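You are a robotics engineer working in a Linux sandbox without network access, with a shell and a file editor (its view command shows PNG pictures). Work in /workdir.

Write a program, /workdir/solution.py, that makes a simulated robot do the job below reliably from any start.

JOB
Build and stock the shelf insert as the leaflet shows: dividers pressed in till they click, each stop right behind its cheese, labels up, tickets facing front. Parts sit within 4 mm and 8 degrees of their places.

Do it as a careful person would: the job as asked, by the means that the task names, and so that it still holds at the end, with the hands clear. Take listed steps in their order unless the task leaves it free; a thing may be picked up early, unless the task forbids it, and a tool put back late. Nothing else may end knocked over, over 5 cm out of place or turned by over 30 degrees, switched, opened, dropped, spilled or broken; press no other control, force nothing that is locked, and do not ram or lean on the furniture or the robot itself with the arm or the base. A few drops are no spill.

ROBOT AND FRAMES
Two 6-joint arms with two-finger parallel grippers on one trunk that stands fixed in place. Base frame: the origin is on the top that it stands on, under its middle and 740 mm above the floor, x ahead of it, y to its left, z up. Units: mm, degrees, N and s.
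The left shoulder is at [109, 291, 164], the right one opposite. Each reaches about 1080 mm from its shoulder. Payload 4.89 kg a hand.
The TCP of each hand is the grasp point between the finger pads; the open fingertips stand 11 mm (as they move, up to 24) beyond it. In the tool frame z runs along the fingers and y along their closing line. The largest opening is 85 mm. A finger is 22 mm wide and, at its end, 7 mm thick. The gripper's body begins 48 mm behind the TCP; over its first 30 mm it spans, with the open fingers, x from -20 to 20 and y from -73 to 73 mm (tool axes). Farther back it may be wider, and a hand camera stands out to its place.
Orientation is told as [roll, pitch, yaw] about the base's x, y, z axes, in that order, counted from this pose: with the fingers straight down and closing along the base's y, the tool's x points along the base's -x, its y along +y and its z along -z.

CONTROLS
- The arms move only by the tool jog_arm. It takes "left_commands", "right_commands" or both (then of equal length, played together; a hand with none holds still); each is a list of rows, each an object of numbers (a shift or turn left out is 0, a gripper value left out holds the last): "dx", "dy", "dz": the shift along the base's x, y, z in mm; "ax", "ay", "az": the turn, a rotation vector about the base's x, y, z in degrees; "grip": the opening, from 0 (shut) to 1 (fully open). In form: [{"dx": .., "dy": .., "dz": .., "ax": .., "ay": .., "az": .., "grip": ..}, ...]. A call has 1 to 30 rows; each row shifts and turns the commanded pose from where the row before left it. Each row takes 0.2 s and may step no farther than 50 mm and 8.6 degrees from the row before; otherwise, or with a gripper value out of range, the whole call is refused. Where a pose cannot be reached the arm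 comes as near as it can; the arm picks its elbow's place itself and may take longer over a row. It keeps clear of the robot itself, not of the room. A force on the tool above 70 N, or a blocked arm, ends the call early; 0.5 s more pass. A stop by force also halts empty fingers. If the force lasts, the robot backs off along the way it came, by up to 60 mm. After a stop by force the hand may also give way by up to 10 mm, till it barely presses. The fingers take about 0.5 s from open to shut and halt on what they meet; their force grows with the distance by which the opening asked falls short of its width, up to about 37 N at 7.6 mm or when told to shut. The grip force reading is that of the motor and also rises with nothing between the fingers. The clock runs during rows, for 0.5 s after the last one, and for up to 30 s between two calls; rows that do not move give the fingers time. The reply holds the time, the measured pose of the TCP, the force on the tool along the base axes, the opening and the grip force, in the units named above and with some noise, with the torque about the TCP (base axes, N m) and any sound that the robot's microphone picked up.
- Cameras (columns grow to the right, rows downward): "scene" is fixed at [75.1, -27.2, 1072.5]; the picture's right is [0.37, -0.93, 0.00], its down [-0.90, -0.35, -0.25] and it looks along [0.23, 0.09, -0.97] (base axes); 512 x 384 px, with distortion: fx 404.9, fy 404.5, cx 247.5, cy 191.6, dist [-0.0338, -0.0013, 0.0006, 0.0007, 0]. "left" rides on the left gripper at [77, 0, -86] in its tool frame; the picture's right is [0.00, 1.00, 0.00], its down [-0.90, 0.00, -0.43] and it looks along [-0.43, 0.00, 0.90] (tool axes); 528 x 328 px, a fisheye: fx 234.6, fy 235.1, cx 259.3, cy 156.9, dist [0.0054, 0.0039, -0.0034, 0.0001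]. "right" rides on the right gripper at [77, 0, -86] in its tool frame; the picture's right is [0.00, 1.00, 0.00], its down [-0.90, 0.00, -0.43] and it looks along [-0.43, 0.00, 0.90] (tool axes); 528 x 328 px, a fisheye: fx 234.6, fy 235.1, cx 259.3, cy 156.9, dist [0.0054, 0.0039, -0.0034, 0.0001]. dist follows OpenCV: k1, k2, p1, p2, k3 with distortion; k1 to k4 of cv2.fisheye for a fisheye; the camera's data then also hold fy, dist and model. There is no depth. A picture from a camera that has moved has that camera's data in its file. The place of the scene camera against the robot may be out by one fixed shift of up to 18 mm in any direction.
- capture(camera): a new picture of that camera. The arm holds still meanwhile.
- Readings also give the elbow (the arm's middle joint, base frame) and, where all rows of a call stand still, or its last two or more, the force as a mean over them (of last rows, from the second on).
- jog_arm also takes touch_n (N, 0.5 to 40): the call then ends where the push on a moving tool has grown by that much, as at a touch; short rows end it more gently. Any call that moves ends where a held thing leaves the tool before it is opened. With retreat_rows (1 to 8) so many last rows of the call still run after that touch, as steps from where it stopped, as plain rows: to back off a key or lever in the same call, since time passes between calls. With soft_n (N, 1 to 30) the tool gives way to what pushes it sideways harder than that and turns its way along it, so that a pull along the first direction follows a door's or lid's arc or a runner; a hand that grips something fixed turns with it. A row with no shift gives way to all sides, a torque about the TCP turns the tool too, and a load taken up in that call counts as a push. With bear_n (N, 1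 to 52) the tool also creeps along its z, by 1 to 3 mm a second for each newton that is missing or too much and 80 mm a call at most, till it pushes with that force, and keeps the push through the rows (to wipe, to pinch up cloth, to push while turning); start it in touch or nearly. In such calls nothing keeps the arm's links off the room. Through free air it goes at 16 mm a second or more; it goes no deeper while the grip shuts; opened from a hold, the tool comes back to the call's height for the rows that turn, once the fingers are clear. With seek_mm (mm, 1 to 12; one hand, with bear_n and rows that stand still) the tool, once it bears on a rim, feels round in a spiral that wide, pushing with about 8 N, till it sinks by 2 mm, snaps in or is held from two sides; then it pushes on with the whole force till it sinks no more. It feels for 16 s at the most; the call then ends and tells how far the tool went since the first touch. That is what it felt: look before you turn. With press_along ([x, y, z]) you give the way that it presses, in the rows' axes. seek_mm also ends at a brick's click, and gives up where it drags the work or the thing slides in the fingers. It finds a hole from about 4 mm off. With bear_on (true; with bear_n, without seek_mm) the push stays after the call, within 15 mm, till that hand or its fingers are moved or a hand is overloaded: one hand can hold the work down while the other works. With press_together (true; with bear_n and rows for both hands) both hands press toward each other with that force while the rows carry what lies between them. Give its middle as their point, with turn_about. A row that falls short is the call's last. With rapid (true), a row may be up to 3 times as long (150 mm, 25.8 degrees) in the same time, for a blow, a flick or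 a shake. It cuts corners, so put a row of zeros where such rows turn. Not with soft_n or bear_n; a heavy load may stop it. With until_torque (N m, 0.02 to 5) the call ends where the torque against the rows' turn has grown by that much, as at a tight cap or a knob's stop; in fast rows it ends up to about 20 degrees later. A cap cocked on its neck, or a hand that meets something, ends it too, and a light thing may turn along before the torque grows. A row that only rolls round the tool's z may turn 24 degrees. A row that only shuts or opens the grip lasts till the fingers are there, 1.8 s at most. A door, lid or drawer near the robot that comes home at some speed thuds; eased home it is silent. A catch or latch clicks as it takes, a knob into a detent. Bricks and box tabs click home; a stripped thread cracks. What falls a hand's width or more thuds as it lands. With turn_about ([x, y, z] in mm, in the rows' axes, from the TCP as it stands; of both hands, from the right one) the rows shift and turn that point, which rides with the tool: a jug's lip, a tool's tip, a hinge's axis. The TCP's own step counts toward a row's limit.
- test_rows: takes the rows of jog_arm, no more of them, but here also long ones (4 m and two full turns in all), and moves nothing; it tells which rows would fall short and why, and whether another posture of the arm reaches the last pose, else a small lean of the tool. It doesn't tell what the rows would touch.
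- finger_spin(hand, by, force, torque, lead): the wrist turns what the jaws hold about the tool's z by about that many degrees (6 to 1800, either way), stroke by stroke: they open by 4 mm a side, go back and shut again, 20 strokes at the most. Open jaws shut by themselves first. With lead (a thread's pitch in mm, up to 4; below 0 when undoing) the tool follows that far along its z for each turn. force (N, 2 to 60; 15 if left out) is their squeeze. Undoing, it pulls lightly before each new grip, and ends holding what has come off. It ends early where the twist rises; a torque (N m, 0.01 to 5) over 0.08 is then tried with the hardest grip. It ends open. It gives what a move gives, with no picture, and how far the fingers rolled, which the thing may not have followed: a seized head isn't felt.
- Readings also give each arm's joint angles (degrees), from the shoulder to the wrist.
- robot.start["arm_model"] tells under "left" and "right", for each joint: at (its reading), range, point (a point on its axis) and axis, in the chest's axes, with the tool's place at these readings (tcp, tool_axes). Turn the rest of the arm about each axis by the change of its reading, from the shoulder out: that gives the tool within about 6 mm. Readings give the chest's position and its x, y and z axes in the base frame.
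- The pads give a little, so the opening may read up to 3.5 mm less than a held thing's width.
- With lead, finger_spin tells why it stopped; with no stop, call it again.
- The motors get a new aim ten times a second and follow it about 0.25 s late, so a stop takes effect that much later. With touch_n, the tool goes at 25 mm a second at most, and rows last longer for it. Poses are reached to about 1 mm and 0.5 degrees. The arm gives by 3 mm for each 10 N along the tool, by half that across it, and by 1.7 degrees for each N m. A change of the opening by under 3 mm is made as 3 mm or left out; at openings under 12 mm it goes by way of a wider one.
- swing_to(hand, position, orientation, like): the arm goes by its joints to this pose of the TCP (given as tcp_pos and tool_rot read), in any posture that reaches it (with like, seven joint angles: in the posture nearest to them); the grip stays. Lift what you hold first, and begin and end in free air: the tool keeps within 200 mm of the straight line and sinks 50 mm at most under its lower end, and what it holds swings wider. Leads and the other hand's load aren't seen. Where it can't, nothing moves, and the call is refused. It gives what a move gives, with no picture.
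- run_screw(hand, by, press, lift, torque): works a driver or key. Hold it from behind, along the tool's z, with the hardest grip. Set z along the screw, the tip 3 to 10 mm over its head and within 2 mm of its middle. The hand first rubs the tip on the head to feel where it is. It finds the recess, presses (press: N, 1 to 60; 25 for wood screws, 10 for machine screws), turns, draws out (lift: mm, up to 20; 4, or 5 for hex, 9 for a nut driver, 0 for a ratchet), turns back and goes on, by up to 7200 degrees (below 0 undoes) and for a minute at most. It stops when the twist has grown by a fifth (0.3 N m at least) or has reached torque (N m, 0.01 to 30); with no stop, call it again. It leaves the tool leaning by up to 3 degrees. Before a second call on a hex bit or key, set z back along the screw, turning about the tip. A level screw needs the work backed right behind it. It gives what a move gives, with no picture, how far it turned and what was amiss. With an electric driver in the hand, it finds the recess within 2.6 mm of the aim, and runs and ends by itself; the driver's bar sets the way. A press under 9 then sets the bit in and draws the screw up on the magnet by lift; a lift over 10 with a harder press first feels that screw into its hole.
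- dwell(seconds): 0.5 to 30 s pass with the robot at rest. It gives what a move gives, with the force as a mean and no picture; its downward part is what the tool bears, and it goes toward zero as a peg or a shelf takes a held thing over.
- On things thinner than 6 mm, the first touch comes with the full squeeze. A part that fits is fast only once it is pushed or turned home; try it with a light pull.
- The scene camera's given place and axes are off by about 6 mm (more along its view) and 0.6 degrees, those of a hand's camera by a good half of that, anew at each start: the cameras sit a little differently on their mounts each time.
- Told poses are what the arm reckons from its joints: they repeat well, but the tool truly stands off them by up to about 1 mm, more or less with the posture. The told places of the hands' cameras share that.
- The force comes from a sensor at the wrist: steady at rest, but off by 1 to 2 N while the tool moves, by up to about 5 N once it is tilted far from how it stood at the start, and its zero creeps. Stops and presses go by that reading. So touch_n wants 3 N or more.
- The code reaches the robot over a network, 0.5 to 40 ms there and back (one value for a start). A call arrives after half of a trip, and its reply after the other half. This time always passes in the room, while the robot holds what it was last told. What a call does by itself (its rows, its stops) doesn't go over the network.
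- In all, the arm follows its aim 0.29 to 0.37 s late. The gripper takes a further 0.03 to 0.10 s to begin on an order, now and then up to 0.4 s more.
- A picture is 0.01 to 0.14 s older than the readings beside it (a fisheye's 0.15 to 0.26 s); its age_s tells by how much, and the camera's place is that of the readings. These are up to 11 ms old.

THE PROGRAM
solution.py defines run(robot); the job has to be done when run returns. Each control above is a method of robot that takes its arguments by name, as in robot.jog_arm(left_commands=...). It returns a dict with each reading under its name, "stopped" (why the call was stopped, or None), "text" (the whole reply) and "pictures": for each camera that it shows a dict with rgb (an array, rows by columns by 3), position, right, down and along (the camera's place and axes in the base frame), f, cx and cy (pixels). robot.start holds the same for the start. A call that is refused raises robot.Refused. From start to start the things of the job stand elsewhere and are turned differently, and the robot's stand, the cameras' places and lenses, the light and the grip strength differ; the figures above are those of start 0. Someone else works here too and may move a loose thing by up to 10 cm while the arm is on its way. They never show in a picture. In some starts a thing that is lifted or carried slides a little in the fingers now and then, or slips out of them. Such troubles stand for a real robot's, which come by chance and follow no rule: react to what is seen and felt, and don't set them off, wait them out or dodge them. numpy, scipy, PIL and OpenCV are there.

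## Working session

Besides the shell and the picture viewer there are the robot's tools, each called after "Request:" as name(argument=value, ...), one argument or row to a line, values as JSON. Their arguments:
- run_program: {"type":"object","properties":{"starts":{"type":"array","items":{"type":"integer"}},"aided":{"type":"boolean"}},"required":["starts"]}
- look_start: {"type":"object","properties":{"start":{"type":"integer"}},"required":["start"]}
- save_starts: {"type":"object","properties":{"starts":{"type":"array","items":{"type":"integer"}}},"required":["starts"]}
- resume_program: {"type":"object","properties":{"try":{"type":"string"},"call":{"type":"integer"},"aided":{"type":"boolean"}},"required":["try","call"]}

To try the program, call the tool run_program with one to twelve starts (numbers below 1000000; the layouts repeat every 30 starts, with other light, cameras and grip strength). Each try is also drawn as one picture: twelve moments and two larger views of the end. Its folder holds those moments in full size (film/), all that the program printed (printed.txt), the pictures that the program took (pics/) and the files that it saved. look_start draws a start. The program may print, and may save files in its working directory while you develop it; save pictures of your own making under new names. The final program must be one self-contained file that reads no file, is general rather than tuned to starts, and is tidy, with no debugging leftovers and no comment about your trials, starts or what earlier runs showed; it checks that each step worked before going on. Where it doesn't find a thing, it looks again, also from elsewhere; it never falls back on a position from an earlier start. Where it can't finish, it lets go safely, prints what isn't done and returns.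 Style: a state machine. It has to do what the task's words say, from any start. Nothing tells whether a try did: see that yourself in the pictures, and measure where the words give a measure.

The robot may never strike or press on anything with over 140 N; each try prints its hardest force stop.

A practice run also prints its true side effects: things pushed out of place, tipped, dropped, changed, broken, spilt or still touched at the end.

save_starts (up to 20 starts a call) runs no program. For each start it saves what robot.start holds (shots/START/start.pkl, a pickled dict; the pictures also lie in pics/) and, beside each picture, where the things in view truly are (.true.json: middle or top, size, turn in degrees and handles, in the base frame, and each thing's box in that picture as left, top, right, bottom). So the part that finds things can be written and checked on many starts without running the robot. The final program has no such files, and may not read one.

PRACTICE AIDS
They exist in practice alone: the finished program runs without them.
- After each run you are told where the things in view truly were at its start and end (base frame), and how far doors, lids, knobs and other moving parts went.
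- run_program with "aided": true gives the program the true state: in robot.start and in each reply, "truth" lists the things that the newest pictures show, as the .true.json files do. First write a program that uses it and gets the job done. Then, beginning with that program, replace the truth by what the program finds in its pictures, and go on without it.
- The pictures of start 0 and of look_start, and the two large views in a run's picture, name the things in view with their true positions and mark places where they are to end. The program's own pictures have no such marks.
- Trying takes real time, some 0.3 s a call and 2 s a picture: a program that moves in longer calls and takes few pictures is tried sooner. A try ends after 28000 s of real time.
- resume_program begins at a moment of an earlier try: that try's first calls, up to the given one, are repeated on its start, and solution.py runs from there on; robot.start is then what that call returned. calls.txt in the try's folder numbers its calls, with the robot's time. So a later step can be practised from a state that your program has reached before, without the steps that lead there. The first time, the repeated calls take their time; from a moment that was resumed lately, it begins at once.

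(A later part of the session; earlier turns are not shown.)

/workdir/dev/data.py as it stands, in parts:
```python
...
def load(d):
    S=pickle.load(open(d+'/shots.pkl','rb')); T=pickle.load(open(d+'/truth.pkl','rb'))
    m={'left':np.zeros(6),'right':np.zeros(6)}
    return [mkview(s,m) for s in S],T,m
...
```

```bash
cd /workdir && ls -la . dev runs && cat dev/vision.py
```

```text
.:
total 40
drwxr-xr-x  8 agent agent 4096 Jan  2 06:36 .
drwxr-xr-x 22 root  root  4096 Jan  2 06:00 ..
drwxr-xr-x  2 agent agent 4096 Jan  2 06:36 dev
drwxr-xr-x  2 agent agent 4096 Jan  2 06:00 pics
drwxr-xr-x 19 agent agent 4096 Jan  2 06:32 runs
drwxr-xr-x 32 agent agent 4096 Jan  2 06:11 shots
-rw-r--r--  1 agent agent 3362 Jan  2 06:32 solution.py
drwxr-xr-x  3 agent agent 4096 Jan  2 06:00 start0
drwxr-xr-x  2 agent agent 4096 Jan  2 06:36 tmp

dev:
total 22028
drwxr-xr-x 2 agent agent     4096 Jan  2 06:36 .
drwxr-xr-x 8 agent agent     4096 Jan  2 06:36 ..
-rw-r--r-- 1 agent agent     2002 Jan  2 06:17 base.py
-rw-r--r-- 1 agent agent      967 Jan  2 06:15 cam.py
-rw-r--r-- 1 agent agent     6093 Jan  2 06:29 collect.py
-rw-r--r-- 1 agent agent     1261 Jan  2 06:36 data.py
-rw-r--r-- 1 agent agent 22495907 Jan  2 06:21 geo.pkl
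-rw-r--r-- 1 agent agent     3618 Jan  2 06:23 geo1.py
-rw-r--r-- 1 agent agent      728 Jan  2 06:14 mont.py
-rw-r--r-- 1 agent agent      834 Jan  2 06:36 t1.py
-rw-r--r-- 1 agent agent    12317 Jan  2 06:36 vision.py

runs:
total 76
drwxr-xr-x 19 agent agent 4096 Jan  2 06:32 .
drwxr-xr-x  8 agent agent 4096 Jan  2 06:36 ..
drwxr-xr-x  3 agent agent 4096 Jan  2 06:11 003_start10
drwxr-xr-x  4 agent agent 4096 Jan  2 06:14 004_start10
drwxr-xr-x  4 agent agent 4096 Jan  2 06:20 005_start10
drwxr-xr-x  4 agent agent 4096 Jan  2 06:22 006_start10
drwxr-xr-x  4 agent agent 4096 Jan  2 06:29 007_start13
drwxr-xr-x  4 agent agent 4096 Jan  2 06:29 007_start18
drwxr-xr-x  4 agent agent 4096 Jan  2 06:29 007_start22
drwxr-xr-x  4 agent agent 4096 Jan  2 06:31 008_start0
drwxr-xr-x  4 agent agent 4096 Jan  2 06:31 008_start1
drwxr-xr-x  4 agent agent 4096 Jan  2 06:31 008_start11
drwxr-xr-x  4 agent agent 4096 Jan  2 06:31 008_start19
drwxr-xr-x  4 agent agent 4096 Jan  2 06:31 008_start26
drwxr-xr-x  4 agent agent 4096 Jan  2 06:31 008_start29
drwxr-xr-x  4 agent agent 4096 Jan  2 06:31 008_start5
drwxr-xr-x  4 agent agent 4096 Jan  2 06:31 008_start8
drwxr-xr-x  4 agent agent 4096 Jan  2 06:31 008_start9
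drwxr-xr-x  4 agent agent 4096 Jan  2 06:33 009_start26
import itertools
from collections import namedtuple

import cv2
import numpy as np
from scipy.spatial.transform import Rotation

# ---------------------------------------------------------------- geometry

EYE = np.eye(3)
UP = EYE[2]
TOOL_DOWN = np.diag([-1.0, 1.0, -1.0])


def vec(*values):
    return np.array(values, float)


def unit(v):
    return v / (np.linalg.norm(v, axis=-1, keepdims=True) + 1e-12)


def turn(yaw, pitch=0.0):
    """A turn about the vertical, then a lean about the turned y axis."""
    return Rotation.from_euler("ZY", [yaw, pitch], degrees=True).as_matrix()


def spin(rotvec):
    return Rotation.from_rotvec(rotvec, degrees=True).as_matrix()


def wrap(angle, period=360.0):
    return (angle + period / 2) % period - period / 2


# ------------------------------------------------------------------ models

COLOURS = {
    "wood": (175, 138, 100), "deck": (58, 58, 60), "slot": (14, 14, 14), "lip": (200, 160, 50),
    "rack": (120, 120, 120), "divider": (195, 190, 182), "stop": (50, 100, 145), "paper": (200, 192, 182),
    "colby": (215, 130, 45), "colby label": (140, 60, 50), "colby ticket": (215, 135, 75),
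    "havarti": (205, 188, 150), "havarti label": (75, 110, 150), "havarti ticket": (130, 160, 190),
    "pesto": (130, 155, 70), "pesto label": (65, 100, 65), "pesto ticket": (130, 175, 110),
}
SIDE_SHADE = 0.72
DECK_TOP, SLOT_FLOOR, LANE_PITCH = 18.0, 6.0, 64.0
LIP_BACK, DIVIDER_X, TICKET_X, STOP_XS = -50.6, 11.0, -74.0, (4.0, 29.0, 54.0)
CHEESE_LENGTH = {"pesto": 46.0, "havarti": 96.0, "colby": 71.0}
CHEESE_WIDTH, CHEESE_HEIGHT = 53.0, 60.0

# A box without a colour only hides what lies behind it.
Box = namedtuple("Box", "centre half colour axes")


def box(x, y, size_x, size_y, foot, top, colour):
    return Box(vec(x, y, (foot + top) / 2), vec(size_x, size_y, top - foot) / 2, colour, EYE)


def decal(x, y, size_x, size_y, z, colour):
    return box(x, y, size_x, size_y, z, z + 0.02, colour)


class Thing:
    """A rigid set of boxes; its origin lies under its middle, its x points to its back."""

    def __init__(self, name, boxes, period=360.0):
        self.name, self.boxes, self.period = name, boxes, period
        self.origin, self.axes = np.zeros(3), EYE

    @property
    def yaw(self):
        return np.degrees(np.arctan2(self.axes[1, 0], self.axes[0, 0]))

    def put(self, origin, axes):
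        self.origin, self.axes = np.array(origin, float), axes
        return self

    def at(self, x, y, z):
        return self.origin + self.axes @ vec(x, y, z)

    def placed(self):
        return [Box(self.at(*b.centre), b.half, b.colour, self.axes @ b.axes) for b in self.boxes]


def deck_model():
    boxes = [box(0, 0, 176, 216, 0, DECK_TOP, "deck")]
    for y in LANE_PITCH * vec(-1.5, -0.5, 0.5, 1.5):
        boxes.append(decal(DIVIDER_X, y, 131.7, 5.4, DECK_TOP, "slot"))
    for y in LANE_PITCH * vec(-1, 0, 1):
        boxes.append(box(LIP_BACK - 2, y, 4, 51.5, DECK_TOP, DECK_TOP + 8, "lip"))
        boxes.append(decal(TICKET_X, y, 4.4, 51.7, DECK_TOP, "slot"))
        boxes += [decal(x, y, 7.4, 31.7, DECK_TOP, "slot") for x in STOP_XS]
    return Thing("deck", boxes)


def cheese_model(kind):
    length = CHEESE_LENGTH[kind]
    return Thing(kind, [box(0, 0, length, CHEESE_WIDTH, 0, CHEESE_HEIGHT, kind),
                        decal(0, 0, 0.72 * length, 37, CHEESE_HEIGHT, kind + " label")], 180.0)


def finger_reach(opening):
    """How far the fingertips stand beyond the TCP."""
    return np.interp(opening, [0, 20, 40, 54, 70, 85], [24, 23.7, 22, 20, 16.3, 11])


def gripper_model(opening):
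    tip, side = finger_reach(opening), opening / 2
    boxes = [box(0, 0, 44, 150, -140, -50, None)]
    for sign in (-1, 1):
        boxes.append(box(0, sign * (side + 7), 24, 15, tip - 42, tip + 1, None))
        boxes.append(box(0, sign * (side + 22), 34, 44, -50, tip - 36, None))
    return Thing("gripper", boxes)


def cast(eye, rays, boxes):
    """For each ray: the distance to the first box, its index (-1: none) and the face's upness."""
    depth, index, up = np.full(len(rays), np.inf), np.full(len(rays), -1), np.ones(len(rays))
    for i, b in enumerate(boxes):
        start, way = (eye - b.centre) @ b.axes, rays @ b.axes + 1e-12
        middle, span = -start / way, b.half / np.abs(way)
        enter = middle - span
        near = enter.max(1)
        hit = (near <= (middle + span).min(1)) & (near > 0) & (near < depth)
        depth[hit], index[hit], up[hit] = near[hit], i, np.abs(b.axes[2])[enter[hit].argmax(1)]
    return depth, index, up


def edge_points(boxes, spacing):
    """Points along the edges of the coloured boxes, and the edges' directions."""
    points, ways = [], []
    for b in boxes:
        if b.colour is None:
            continue
        for axis in range(3):
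            count = int(2 * b.half[axis] / spacing + 0.5)
            others = [k for k in range(3) if k != axis]
            signs = [(-1, 1) if b.half[k] > 0.1 else (1,) for k in others]
            for corner in itertools.product(*signs):
                local = np.zeros((count, 3))
                local[:, others] = b.half[others] * corner
                local[:, axis] = np.linspace(-1, 1, count + 2)[1:-1] * b.half[axis]
                points.append(b.centre + local @ b.axes.T)
                ways.append(np.tile(b.axes[:, axis], (count, 1)))
    return np.vstack(points), np.vstack(ways)


# ------------------------------------------------------------------ seeing

def features(rgb):
    """Brightness and two hues; a camera's gain and colour cast only shift them."""
    r, g, b = np.moveaxis(np.log(np.asarray(rgb, np.float32) + 12), -1, 0)
    return np.stack([0.3 * r + 0.5 * g + 0.2 * b, 1.6 * (r - g), 1.2 * (g - b)], -1)


class View:
    """A hand camera's picture; `mount` corrects the camera's told place and axes."""

    def __init__(self, picture, mount, gripper):
        self.picture, self.mount, self.gripper = picture, mount, gripper
        self.told_axes = np.array([picture["right"], picture["down"], picture["along"]], float).T
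        rgb = cv2.GaussianBlur(np.asarray(picture["rgb"], np.float32), (0, 0), 0.6)
        self.features = features(rgb)

    @property
    def eye(self):
        return self.picture["position"] + self.told_axes @ self.mount[:3]

    @property
    def axes(self):
        return self.told_axes @ spin(self.mount[3:])

    def project(self, points):
        p, k = self.picture, self.picture["dist"]
        q = (points - self.eye) @ self.axes
        radius = np.hypot(q[..., 0], q[..., 1]) + 1e-9
        angle = np.minimum(np.arctan2(radius, q[..., 2]), 1.6)
        bent = angle * np.polyval([k[3], k[2], k[1], k[0], 1], angle ** 2) / radius
        return np.stack([p["cx"] + p["f"] * bent * q[..., 0], p["cy"] + p["fy"] * bent * q[..., 1]], -1)

    def inside(self, pixels, margin=3):
        rows, columns = self.features.shape[:2]
        u, v = pixels[..., 0], pixels[..., 1]
        return ((np.hypot(u - self.picture["cx"], v - self.picture["cy"]) < 1.06 * self.picture["f"] - margin)
                & (u > margin) & (u < columns - 1 - margin) & (v > margin) & (v < rows - 1 - margin))

    def sample(self, pixels):
        pixels = pixels.astype(np.float32)
        return cv2.remap(self.features, pixels[..., 0], pixels[..., 1], cv2.INTER_CUBIC,
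                         borderMode=cv2.BORDER_REPLICATE)

    def sees(self, points, boxes=()):
        """Which of the points lie in the picture, behind neither the gripper nor the boxes."""
        rays = points - self.eye
        depth = cast(self.eye, unit(rays), [*boxes, *self.gripper])[0]
        return self.inside(self.project(points)) & (depth > np.linalg.norm(rays, axis=1) - 1.0)


Edges = namedtuple("Edges", "points normals contrast")


def expected_edges(view, boxes, scene, spacing):
    """The edge points of `boxes` that the view should show, with the colour step across each."""
    points, ways = edge_points(boxes, spacing)
    scene = [*boxes, *scene]
    seen = view.sees(points, scene)
    points, ways = points[seen], ways[seen]
    rays = points - view.eye
    across = unit(np.cross(rays, ways)) * np.linalg.norm(rays, axis=1)[:, None] / view.picture["f"]
    scene += view.gripper
    palette = np.array([COLOURS.get(b.colour, (np.nan,) * 3) for b in scene] + [COLOURS["wood"]])
    sides = []
    for sign in (-1, 1):
        _, index, up = cast(view.eye, unit(rays + sign * across), scene)
        sides.append(features(palette[index] * (SIDE_SHADE + (1 - SIDE_SHADE) * up[:, None])))
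    contrast = np.nan_to_num(sides[1] - sides[0])
    pixels = view.project(points)
    along = view.project(points + ways) - pixels
    normals = unit(along[:, ::-1] * vec(-1, 1))
    normals *= np.sign(np.sum((view.project(points + across) - pixels) * normals, 1))[:, None]
    foreshortened = np.linalg.norm(np.cross(unit(rays), ways), axis=1) < 0.15
    keep = (np.linalg.norm(contrast, axis=1) > 0.15) & ~foreshortened
    return Edges(points[keep], normals[keep], contrast[keep])


def find_edges(view, edges, reach):
    """How far, in pixels along its normal, each edge lies from its expected place; and its weight."""
    steps = np.arange(-reach - 1, reach + 1.01, 0.5)
    lines = view.project(edges.points)[:, None] + steps[:, None] * edges.normals[:, None]
    size = np.linalg.norm(edges.contrast, axis=1)
    profile = np.einsum("nsc,nc->ns", view.sample(lines), unit(edges.contrast))
    slope = (profile[:, 2:] - profile[:, :-2]) * view.inside(lines[:, 1:-1], 1)
    before, here, after = slope[:, :-2], slope[:, 1:-1], slope[:, 2:]
    steps = steps[2:-2]
    strength = np.where((here > before) & (here >= after), here, 0) / np.minimum(size, 0.8)[:, None]
    best = (np.minimum(strength, 0.4) * np.exp(-0.5 * (steps / reach) ** 2)).argmax(1)
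    n = np.arange(len(best))
    bend = np.minimum(before[n, best] - 2 * here[n, best] + after[n, best], -1e-9)
    offset = steps[best] + 0.25 * np.clip((before[n, best] - after[n, best]) / bend, -1, 1)
    return offset, np.clip((strength[n, best] - 0.05) / 0.1, 0, 1)


# Ways in which a fit may move a thing: shifts along, then turns about, its own x, y and z.
ON_TABLE = (0, 1, 5)
Match = namedtuple("Match", "share count")


def fit(thing, views, scene=(), free=ON_TABLE, reaches=(7, 4, 3, 2, 2), spacing=3.0, calibrate=False):
    """Moves a thing (and the camera's mount) till its edges lie on those of the pictures."""
    agreed = np.zeros(0)
    for reach in reaches:
        rows, offsets, weights = [], [], []
        for view in views:
            edges = expected_edges(view, thing.placed(), scene, spacing)
            if len(edges.points) == 0:
                continue
            offset, weight = find_edges(view, edges, reach)
            moves = [small_move(edges.points, thing.origin, thing.axes, k) for k in free]
            if calibrate:
                moves += [-small_move(edges.points, view.eye, view.axes, k) for k in range(6)]
            pixels = view.project(edges.points)
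            rows.append(np.stack([np.sum((view.project(edges.points + 0.1 * m) - pixels) * edges.normals, 1) / 0.1
                                  for m in moves], 1))
            offsets.append(offset)
            weights.append(weight)
        if not rows:
            return Match(0.0, 0)
        slopes, offset, weight = np.vstack(rows), np.concatenate(offsets), np.concatenate(weights)
        step = np.zeros(slopes.shape[1])
        for scale in reach * vec(0.6, 0.4, 0.3, 0.25, 0.25):
            w = weight / (1 + ((offset - slopes @ step) / scale) ** 2) ** 2
            step = np.linalg.solve(slopes.T @ (slopes * w[:, None]) + 0.05 * np.eye(len(step)), slopes.T @ (w * offset))
        twist = np.zeros(6)
        twist[list(free)] = step[:len(free)]
        thing.put(thing.at(*twist[:3]), thing.axes @ spin(twist[3:]))
        if calibrate:
            views[0].mount += step[len(free):]
        agreed = weight * (np.abs(offset - slopes @ step) < 1.0)
    return Match(float(agreed.mean()), len(agreed))


def small_move(points, origin, axes, way):
    """How points move for 1 mm along (ways 0 to 2) or 1 degree about (3 to 5) one of the axes."""
    if way < 3:
        return np.broadcast_to(axes[:, way], points.shape)
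    return np.cross(np.radians(axes[:, way - 3]), points - origin)
```

```bash
cd /workdir && cat dev/collect.py && cat dev/data.py && cat dev/t1.py && cat dev/mont.py
```

```text
import numpy as np, pickle
from scipy.spatial.transform import Rotation as Rot
def rpy(*r): return Rot.from_euler('xyz',r,degrees=True).as_matrix()
LOG=open('log.txt','w')
def log(*a): print(*a,file=LOG,flush=True)
SH=[]; TRUTH={}
class Arm:
    def __init__(s,robot,side):
        s.r=robot; s.side=side; s.sg=1 if side=='left' else -1; s.last=robot.start
        s.p,s.R=s.pose(); s.base=np.array(robot.start['arm_model'][side]['point'][0][:2])
    def pose(s): return np.array(s.last[s.side+'_tcp_pos'],float), rpy(*s.last[s.side+'_tool_rot'])
    def rows(s,way,step=45,ang=8):
        out=[];p0,Ra=s.p,s.R
        for p,R in way:
            d=np.array(p,float)-p0; rv=Rot.from_matrix(R@Ra.T).as_rotvec(degrees=True)
            n=int(max(1,np.ceil(np.linalg.norm(d)/step),np.ceil(np.linalg.norm(rv)/ang)))
            out+=[dict(zip(('dx','dy','dz','ax','ay','az'),(np.r_[d,rv]/n).tolist())) for _ in range(n)]
            p0,Ra=np.array(p,float),R
        return out
    def go(s,*way,grip=None):
        rows=s.rows(way)+[dict(dx=0)]*2
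        if grip is not None: rows[0]['grip']=grip
        for i in range(0,len(rows),30):
            s.last=s.r.jog_arm(**{s.side+'_commands':rows[i:i+30]})
            if s.last['stopped']: break
        s.p,s.R=np.array(way[-1][0],float),way[-1][1]
        e=np.linalg.norm(s.pose()[0]-s.p)
        log(s.side,np.round(s.p),round(e,1),s.last['stopped'],s.last[s.side+'_joint angles'])
        if e>3: log(s.last['text'][-400:]); s.p,s.R=s.pose()
    def test(s,*way):
        r=s.r.test_rows(**{s.side+'_commands':s.rows(way,4000,170)})
        return r['text']
    def shot(s,tag):
        r=s.r.capture(camera=s.side)
        for t in r.get('truth',[]): TRUTH[(t['name'],tuple(t['centre']))]=t
        d={k:v for k,v in s.last.items() if k not in('pictures','truth','text')}; d.update(pic=r['pictures'][s.side],tag=tag,hand=s.side); SH.append(d)
    def arc(s,a):
        rad=np.interp(a,[0,60,150],[420,420,520]); z=np.interp(a,[0,60,150],[350,350,330]); t=np.radians(a)*s.sg
        return np.r_[s.base+rad*np.array([np.cos(t),np.sin(t)]),z],rpy(0,0,s.sg*(a+18))
    def park(s): s.go(*[s.arc(a) for a in range(-20,141,20)])
    def unpark(s): s.go(*[s.arc(a) for a in range(140,-21,-20)])
def find(n): return [t for t in TRUTH.values() if t['name']==n]
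def run(robot):
    L,R=Arm(robot,'left'),Arm(robot,'right')
    for t in robot.start['truth']: TRUTH[(t['name'],tuple(t['centre']))]=t
    for a in (L,R): a.go(([min(a.p[0],450),a.p[1],max(a.p[2],350)],a.R))
    L.park()
    for y in (100,-70,-240,-410): R.go(([380,y,350],rpy(0,0,90))); R.shot('survey')
    for p in ([330,-330,350],[400,-200,350],[300,100,350]): R.go((p,rpy(0,0,0))); R.shot('survey2')
    D=np.array(find('shelf deck')[0]['centre'])*[1,1,0] if find('shelf deck') else None
    if D is None: D=np.array(DECK)
    R.go((D+[20,0,250],rpy(0,0,0)))
    for off,yaw in (([0,-20,130],-90),([20,0,130],0),([0,20,130],90)):
        R.go((D+off,rpy(0,0,yaw))); R.shot('deck')
    dv=find('lane divider'); c=np.mean([t['centre'] for t in dv],0)*[1,1,0]; yaw=dv[0]['yaw']+90
    R.go((D+[0,0,200],rpy(0,0,30)),(c+[0,0,170],rpy(0,0,yaw)),grip=.25); R.shot('div')
    R.go((np.array(dv[0]['centre'])*[1,1,0]+[0,0,100],rpy(0,0,yaw))); R.shot('div')
    R.go((c+[0,0,200],rpy(0,0,yaw)),(D+[0,0,200],rpy(0,0,0)),grip=1)
    def cheeses(A,todo):
        rest=[]
        for t in todo:
            c=np.array(t['centre'])*[1,1,0]; y0=(t['yaw']+90)%180-90
            d=c[:2]-A.base; dr=np.degrees(np.arctan2(d[1],d[0])+A.sg*np.arcsin(min(1,133/np.linalg.norm(d))))
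            for yaw in sorted([y for y in (y0,y0-180,y0+180) if abs(y-dr)<168],key=abs):
                mid=((c+D)/2+[0,0,190],rpy(0,0,yaw/2))
                txt=A.test(mid,(c+[0,0,170],rpy(0,0,yaw)),(c+[0,0,60],rpy(0,0,yaw)))
                log('TEST',A.side,t['name'],c,yaw,txt)
                if 'short' not in txt:
                    A.go(mid,(c+[0,0,170],rpy(0,0,yaw))); A.shot(t['name']); A.go((c+[0,0,110],rpy(0,0,yaw))); A.shot(t['name'])
                    A.go((c+[0,0,170],rpy(0,0,yaw)),mid,(D+[0,0,200],rpy(0,0,0))); break
            else: rest.append(t)
        return rest
    rest=cheeses(R,[t for t in TRUTH.values() if 'block' in t['name']])
    R.go((D+[0,0,350],rpy(0,0,0))); R.park(); L.unpark()
    L.go((D+[20,0,250],rpy(0,0,0)))
    for off,yaw in (([0,20,130],90),([20,0,130],0),([0,-20,130],-90)):
        L.go((D+off,rpy(0,0,yaw))); L.shot('deck')
    t=find('tag rack')[0]; c=np.array(t['centre'])*[1,1,0]; yaw=t['yaw']
    L.go((D+[0,0,200],rpy(0,0,-90)),(c+[0,0,180],rpy(0,0,yaw)),grip=.25); L.shot('tag')
    L.go((np.array(find('colby ticket')[0]['centre'])*[1,1,0]+[0,0,110],rpy(0,0,yaw))); L.shot('tag')
    L.go((c+[0,0,200],rpy(0,0,yaw)),(D+[0,0,200],rpy(0,0,0)),grip=1)
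    rest=cheeses(L,rest)
    log('UNREACHED',rest)
    if abs(robot.start['left_tcp_pos'][0]-454.8)<0.5:
        for c,y0 in EXTRA:
            c=np.array([*c,0.]); A=L; d=c[:2]-A.base; dr=np.degrees(np.arctan2(d[1],d[0])+A.sg*np.arcsin(min(1,133/np.linalg.norm(d)))); y0=(y0+90)%180-90
            for yaw in sorted([y for y in (y0,y0-180,y0+180) if abs(y-dr)<170],key=abs):
                log('X',c,yaw,A.test(((c+D)/2+[0,0,190],rpy(0,0,yaw/2)),(c+[0,0,170],rpy(0,0,yaw)),(c+[0,0,60],rpy(0,0,yaw))))
    pickle.dump(SH,open('shots.pkl','wb')); pickle.dump(list(TRUTH.values()),open('truth.pkl','wb'))
EXTRA=[((74.0, -191.0), 99.0), ((137.0, -271.0), -4.0), ((139.0, -227.0), -12.0), ((154.0, -265.0), -106.0), ((160.0, -276.0), -133.0), ((161.0, -311.0), 16.0), ((172.0, -268.0), 128.0), ((187.0, -222.0), -61.0), ((188.0, -242.0), 110.0), ((191.0, -310.0), -47.0), ((192.0, -321.0), 145.0), ((193.0, -280.0), 178.0), ((214.0, -422.0), -13.0), ((219.0, -415.0), 179.0), ((227.0, -406.0), 10.0), ((256.0, -552.0), -110.0), ((259.0, -302.0), 56.0), ((262.0, -273.0), -34.0), ((264.0, -421.0), -9.0), ((264.0, -341.0), 158.0), ((266.0, -440.0), -86.0), ((266.0, -345.0), 69.0), ((272.0, -424.0), -140.0), ((279.0, -411.0), -24.0), ((291.0, -488.0), -44.0), ((292.0, -392.0), 61.0), ((303.0, -378.0), -61.0)]
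import sys,glob,pickle,json,re; sys.path.insert(0,'/workdir/dev')
from vision import *
from PIL import Image
def mkview(s,mounts):
    h=s['hand']; R=Rotation.from_euler('xyz',s[h+'_tool_rot'],degrees=True).as_matrix()@TOOL_DOWN
    v=View(s['pic'],mounts[h],gripper_model(s[h+'_width']).put(s[h+'_tcp_pos'],R).placed()); v.tag=s['tag']; v.hand=h; return v
def load(d):
    S=pickle.load(open(d+'/shots.pkl','rb')); T=pickle.load(open(d+'/truth.pkl','rb'))
    m={'left':np.zeros(6),'right':np.zeros(6)}
    return [mkview(s,m) for s in S],T,m
RUNS=sorted(glob.glob('/workdir/runs/00[78]_*'))
def draw(v,things,sc=2,scene=()):
    im=cv2.resize(np.ascontiguousarray(v.picture['rgb']),None,fx=sc,fy=sc,interpolation=cv2.INTER_CUBIC)
    for t in things:
        e=expected_edges(v,t.placed(),scene,3.0)
        if not len(e.points): continue
        o,w=find_edges(v,e,2)
        for p,oo,ww in zip(v.project(e.points),o,w):
            q=np.round((p+.5)*sc-.5).astype(int); im[q[1],q[0]]=(0,255,0) if abs(oo)<1 and ww>.5 else (255,0,0)
    return im
def sheet(ims,cols,out='/workdir/tmp/v.png'):
    ims=list(ims)
    while len(ims)%cols: ims.append(ims[0]*0)
    Image.fromarray(np.vstack([np.hstack(ims[i:i+cols]) for i in range(0,len(ims),cols)])).save(out)
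from data import *
import time
np.set_printoptions(precision=2,suppress=True,linewidth=200)
for d in RUNS:
    V,T,m=load(d); tr=[t for t in T if t['name']=='shelf deck'][0]
    for h in ('right','left'):
        t0=time.time(); vs=[v for v in V if v.tag=='deck' and v.hand==h]
        D=deck_model().put([*tr['centre'][:2],0],EYE)
        r=fit(D,vs,reaches=(12,8,5,3,2,2),calibrate=True); o=D.origin.copy(); ax=D.axes
        s=[]
        for v in vs:
            D.put(o,ax); fit(D,[v],reaches=(2,2)); s.append(np.r_[(D.origin-o)[:2],D.yaw])
        print(d[-7:],h,'%.2f'%r.share,r.count,o[:2]-tr['centre'][:2],'%.2f'%D.yaw,m[h],np.abs(np.array(s)-[0,0,np.mean(s,0)[2]]).max(0),'%.1fs'%(time.time()-t0))
    pickle.dump(m,open(d+'/mount.pkl','wb')) if 0 else pickle.dump(m,open('/workdir/tmp/mount_'+d.split('/')[-1]+'.pkl','wb'))
import pickle,sys,numpy as np,cv2
from PIL import Image
def mont(shots,idx,out,sc=1,cols=3):
    ims=[]
    for i in idx:
        im=cv2.resize(np.ascontiguousarray(shots[i]['pic']['rgb']),None,fx=sc,fy=sc,interpolation=cv2.INTER_CUBIC)
        cv2.putText(im,str(i)+' '+shots[i].get('tag',''),(5,15),0,0.5,(255,255,0),1); ims.append(im)
    while len(ims)%cols: ims.append(ims[0]*0)
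    Image.fromarray(np.vstack([np.hstack(ims[i:i+cols]) for i in range(0,len(ims),cols)])).save(out)
if __name__=='__main__':
    shots=pickle.load(open(sys.argv[1],'rb'))
    idx=eval(sys.argv[2]); mont(shots,[i for i in idx if i<len(shots)],'tmp/v.png',float(sys.argv[3]) if len(sys.argv)>3 else 1,int(sys.argv[4]) if len(sys.argv)>4 else 3)
```

View /workdir/start0/pics/000_scene.png

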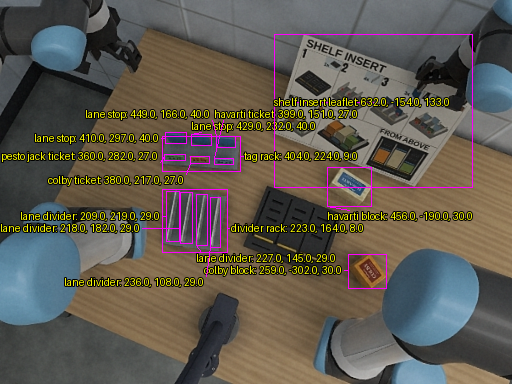

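```bash
cd /workdir && python3 dev/mont.py runs/008_start0/shots.pkl "range(0,12)" 1 3 && cat solution.py | head -30; python3 -c "
import pickle
T=pickle.load(open('runs/008_start0/truth.pkl','rb'))
for t in T: print(t)
"
```

```text
import numpy as np, pickle
from scipy.spatial.transform import Rotation as Rot
def rpy(*r): return Rot.from_euler('xyz',r,degrees=True).as_matrix()
LOG=open('log.txt','w')
def log(*a): print(*a,file=LOG,flush=True)
SH=[]; TRUTH={}
class Arm:
    def __init__(s,robot,side):
        s.r=robot; s.side=side; s.sg=1 if side=='left' else -1; s.last=robot.start
        s.p,s.R=s.pose(); s.base=np.array(robot.start['arm_model'][side]['point'][0][:2])
    def pose(s): return np.array(s.last[s.side+'_tcp_pos'],float), rpy(*s.last[s.side+'_tool_rot'])
    def rows(s,way,step=45,ang=8):
        out=[];p0,Ra=s.p,s.R
        for p,R in way:
            d=np.array(p,float)-p0; rv=Rot.from_matrix(R@Ra.T).as_rotvec(degrees=True)
            n=int(max(1,np.ceil(np.linalg.norm(d)/step),np.ceil(np.linalg.norm(rv)/ang)))
            out+=[dict(zip(('dx','dy','dz','ax','ay','az'),(np.r_[d,rv]/n).tolist())) for _ in range(n)]
            p0,Ra=np.array(p,float),R
        return out
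    def go(s,*way,grip=None):
        rows=s.rows(way)+[dict(dx=0)]*2
        if grip is not None: rows[0]['grip']=grip
        for i in range(0,len(rows),30):
            s.last=s.r.jog_arm(**{s.side+'_commands':rows[i:i+30]})
            if s.last['stopped']: break
        s.p,s.R=np.array(way[-1][0],float),way[-1][1]
        e=np.linalg.norm(s.pose()[0]-s.p)
        log(s.side,np.round(s.p),round(e,1),s.last['stopped'],s.last[s.side+'_joint angles'])
        if e>3: log(s.last['text'][-400:]); s.p,s.R=s.pose()
    def test(s,*way):
{'name': 'lane stop', 'centre': [410.0, 297.0, 40.0], 'size': [50.0, 6.0, 68.0], 'yaw': -73.0, 'tilt': 0, 'foot_top_z': [6.0, 74.0]}
{'name': 'colby ticket', 'centre': [380.0, 217.0, 27.0], 'size': [50.0, 3.0, 42.0], 'yaw': -73.0, 'tilt': 0, 'foot_top_z': [6.0, 48.0]}
{'name': 'colby block', 'centre': [259.0, -302.0, 30.0], 'size': [71.0, 53.0, 60.0], 'yaw': 56.0, 'tilt': 0, 'foot_top_z': [0.0, 60.0]}
{'name': 'lane stop', 'centre': [429.0, 232.0, 40.0], 'size': [50.0, 6.0, 68.0], 'yaw': -73.0, 'tilt': 0, 'foot_top_z': [6.0, 74.0]}
{'name': 'havarti ticket', 'centre': [399.0, 151.0, 27.0], 'size': [50.0, 3.0, 42.0], 'yaw': -73.0, 'tilt': 0, 'foot_top_z': [6.0, 48.0]}
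{'name': 'havarti block', 'centre': [456.0, -190.0, 30.0], 'size': [96.0, 53.0, 60.0], 'yaw': 78.0, 'tilt': 0, 'foot_top_z': [0.0, 60.0]}
{'name': 'lane stop', 'centre': [449.0, 166.0, 40.0], 'size': [50.0, 6.0, 68.0], 'yaw': -73.0, 'tilt': 0, 'foot_top_z': [6.0, 74.0]}
{'name': 'pesto jack ticket', 'centre': [360.0, 282.0, 27.0], 'size': [50.0, 3.0, 42.0], 'yaw': -73.0, 'tilt': 0, 'foot_top_z': [6.0, 48.0]}
{'name': 'lane divider', 'centre': [209.0, 219.0, 29.0], 'size': [4.0, 130.0, 46.0], 'yaw': -76.0, 'tilt': 0, 'foot_top_z': [6.0, 52.0]}
{'name': 'lane divider', 'centre': [218.0, 182.0, 29.0], 'size': [4.0, 130.0, 46.0], 'yaw': -76.0, 'tilt': 0, 'foot_top_z': [6.0, 52.0]}
{'name': 'lane divider', 'centre': [227.0, 145.0, 29.0], 'size': [4.0, 130.0, 46.0], 'yaw': -76.0, 'tilt': 0, 'foot_top_z': [6.0, 52.0]}
{'name': 'lane divider', 'centre': [236.0, 108.0, 29.0], 'size': [4.0, 130.0, 46.0], 'yaw': -76.0, 'tilt': 0, 'foot_top_z': [6.0, 52.0]}
{'name': 'shelf insert leaflet', 'centre': [632.0, -154.0, 133.0], 'size': [420.0, 193.0, 265.0], 'yaw': -91.0, 'tilt': 0, 'foot_top_z': [0.0, 265.0]}
{'name': 'tag rack', 'centre': [404.0, 224.0, 9.0], 'size': [210.0, 84.0, 17.0], 'yaw': -73.0, 'tilt': 0, 'foot_top_z': [0.0, 17.0]}
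{'name': 'divider rack', 'centre': [223.0, 164.0, 8.0], 'size': [150.0, 150.0, 16.0], 'yaw': -76.0, 'tilt': 0, 'foot_top_z': [0.0, 16.0]}
{'name': 'shelf deck', 'centre': [294.0, -90.0, 13.0], 'size': [216.0, 176.0, 26.0], 'yaw': -90.0, 'tilt': 0, 'foot_top_z': [0.0, 26.0]}
{'name': 'pesto jack block', 'centre': [190.0, -453.0, 30.0], 'size': [46.0, 53.0, 60.0], 'yaw': 88.0, 'tilt': 0, 'foot_top_z': [0.0, 60.0]}
```

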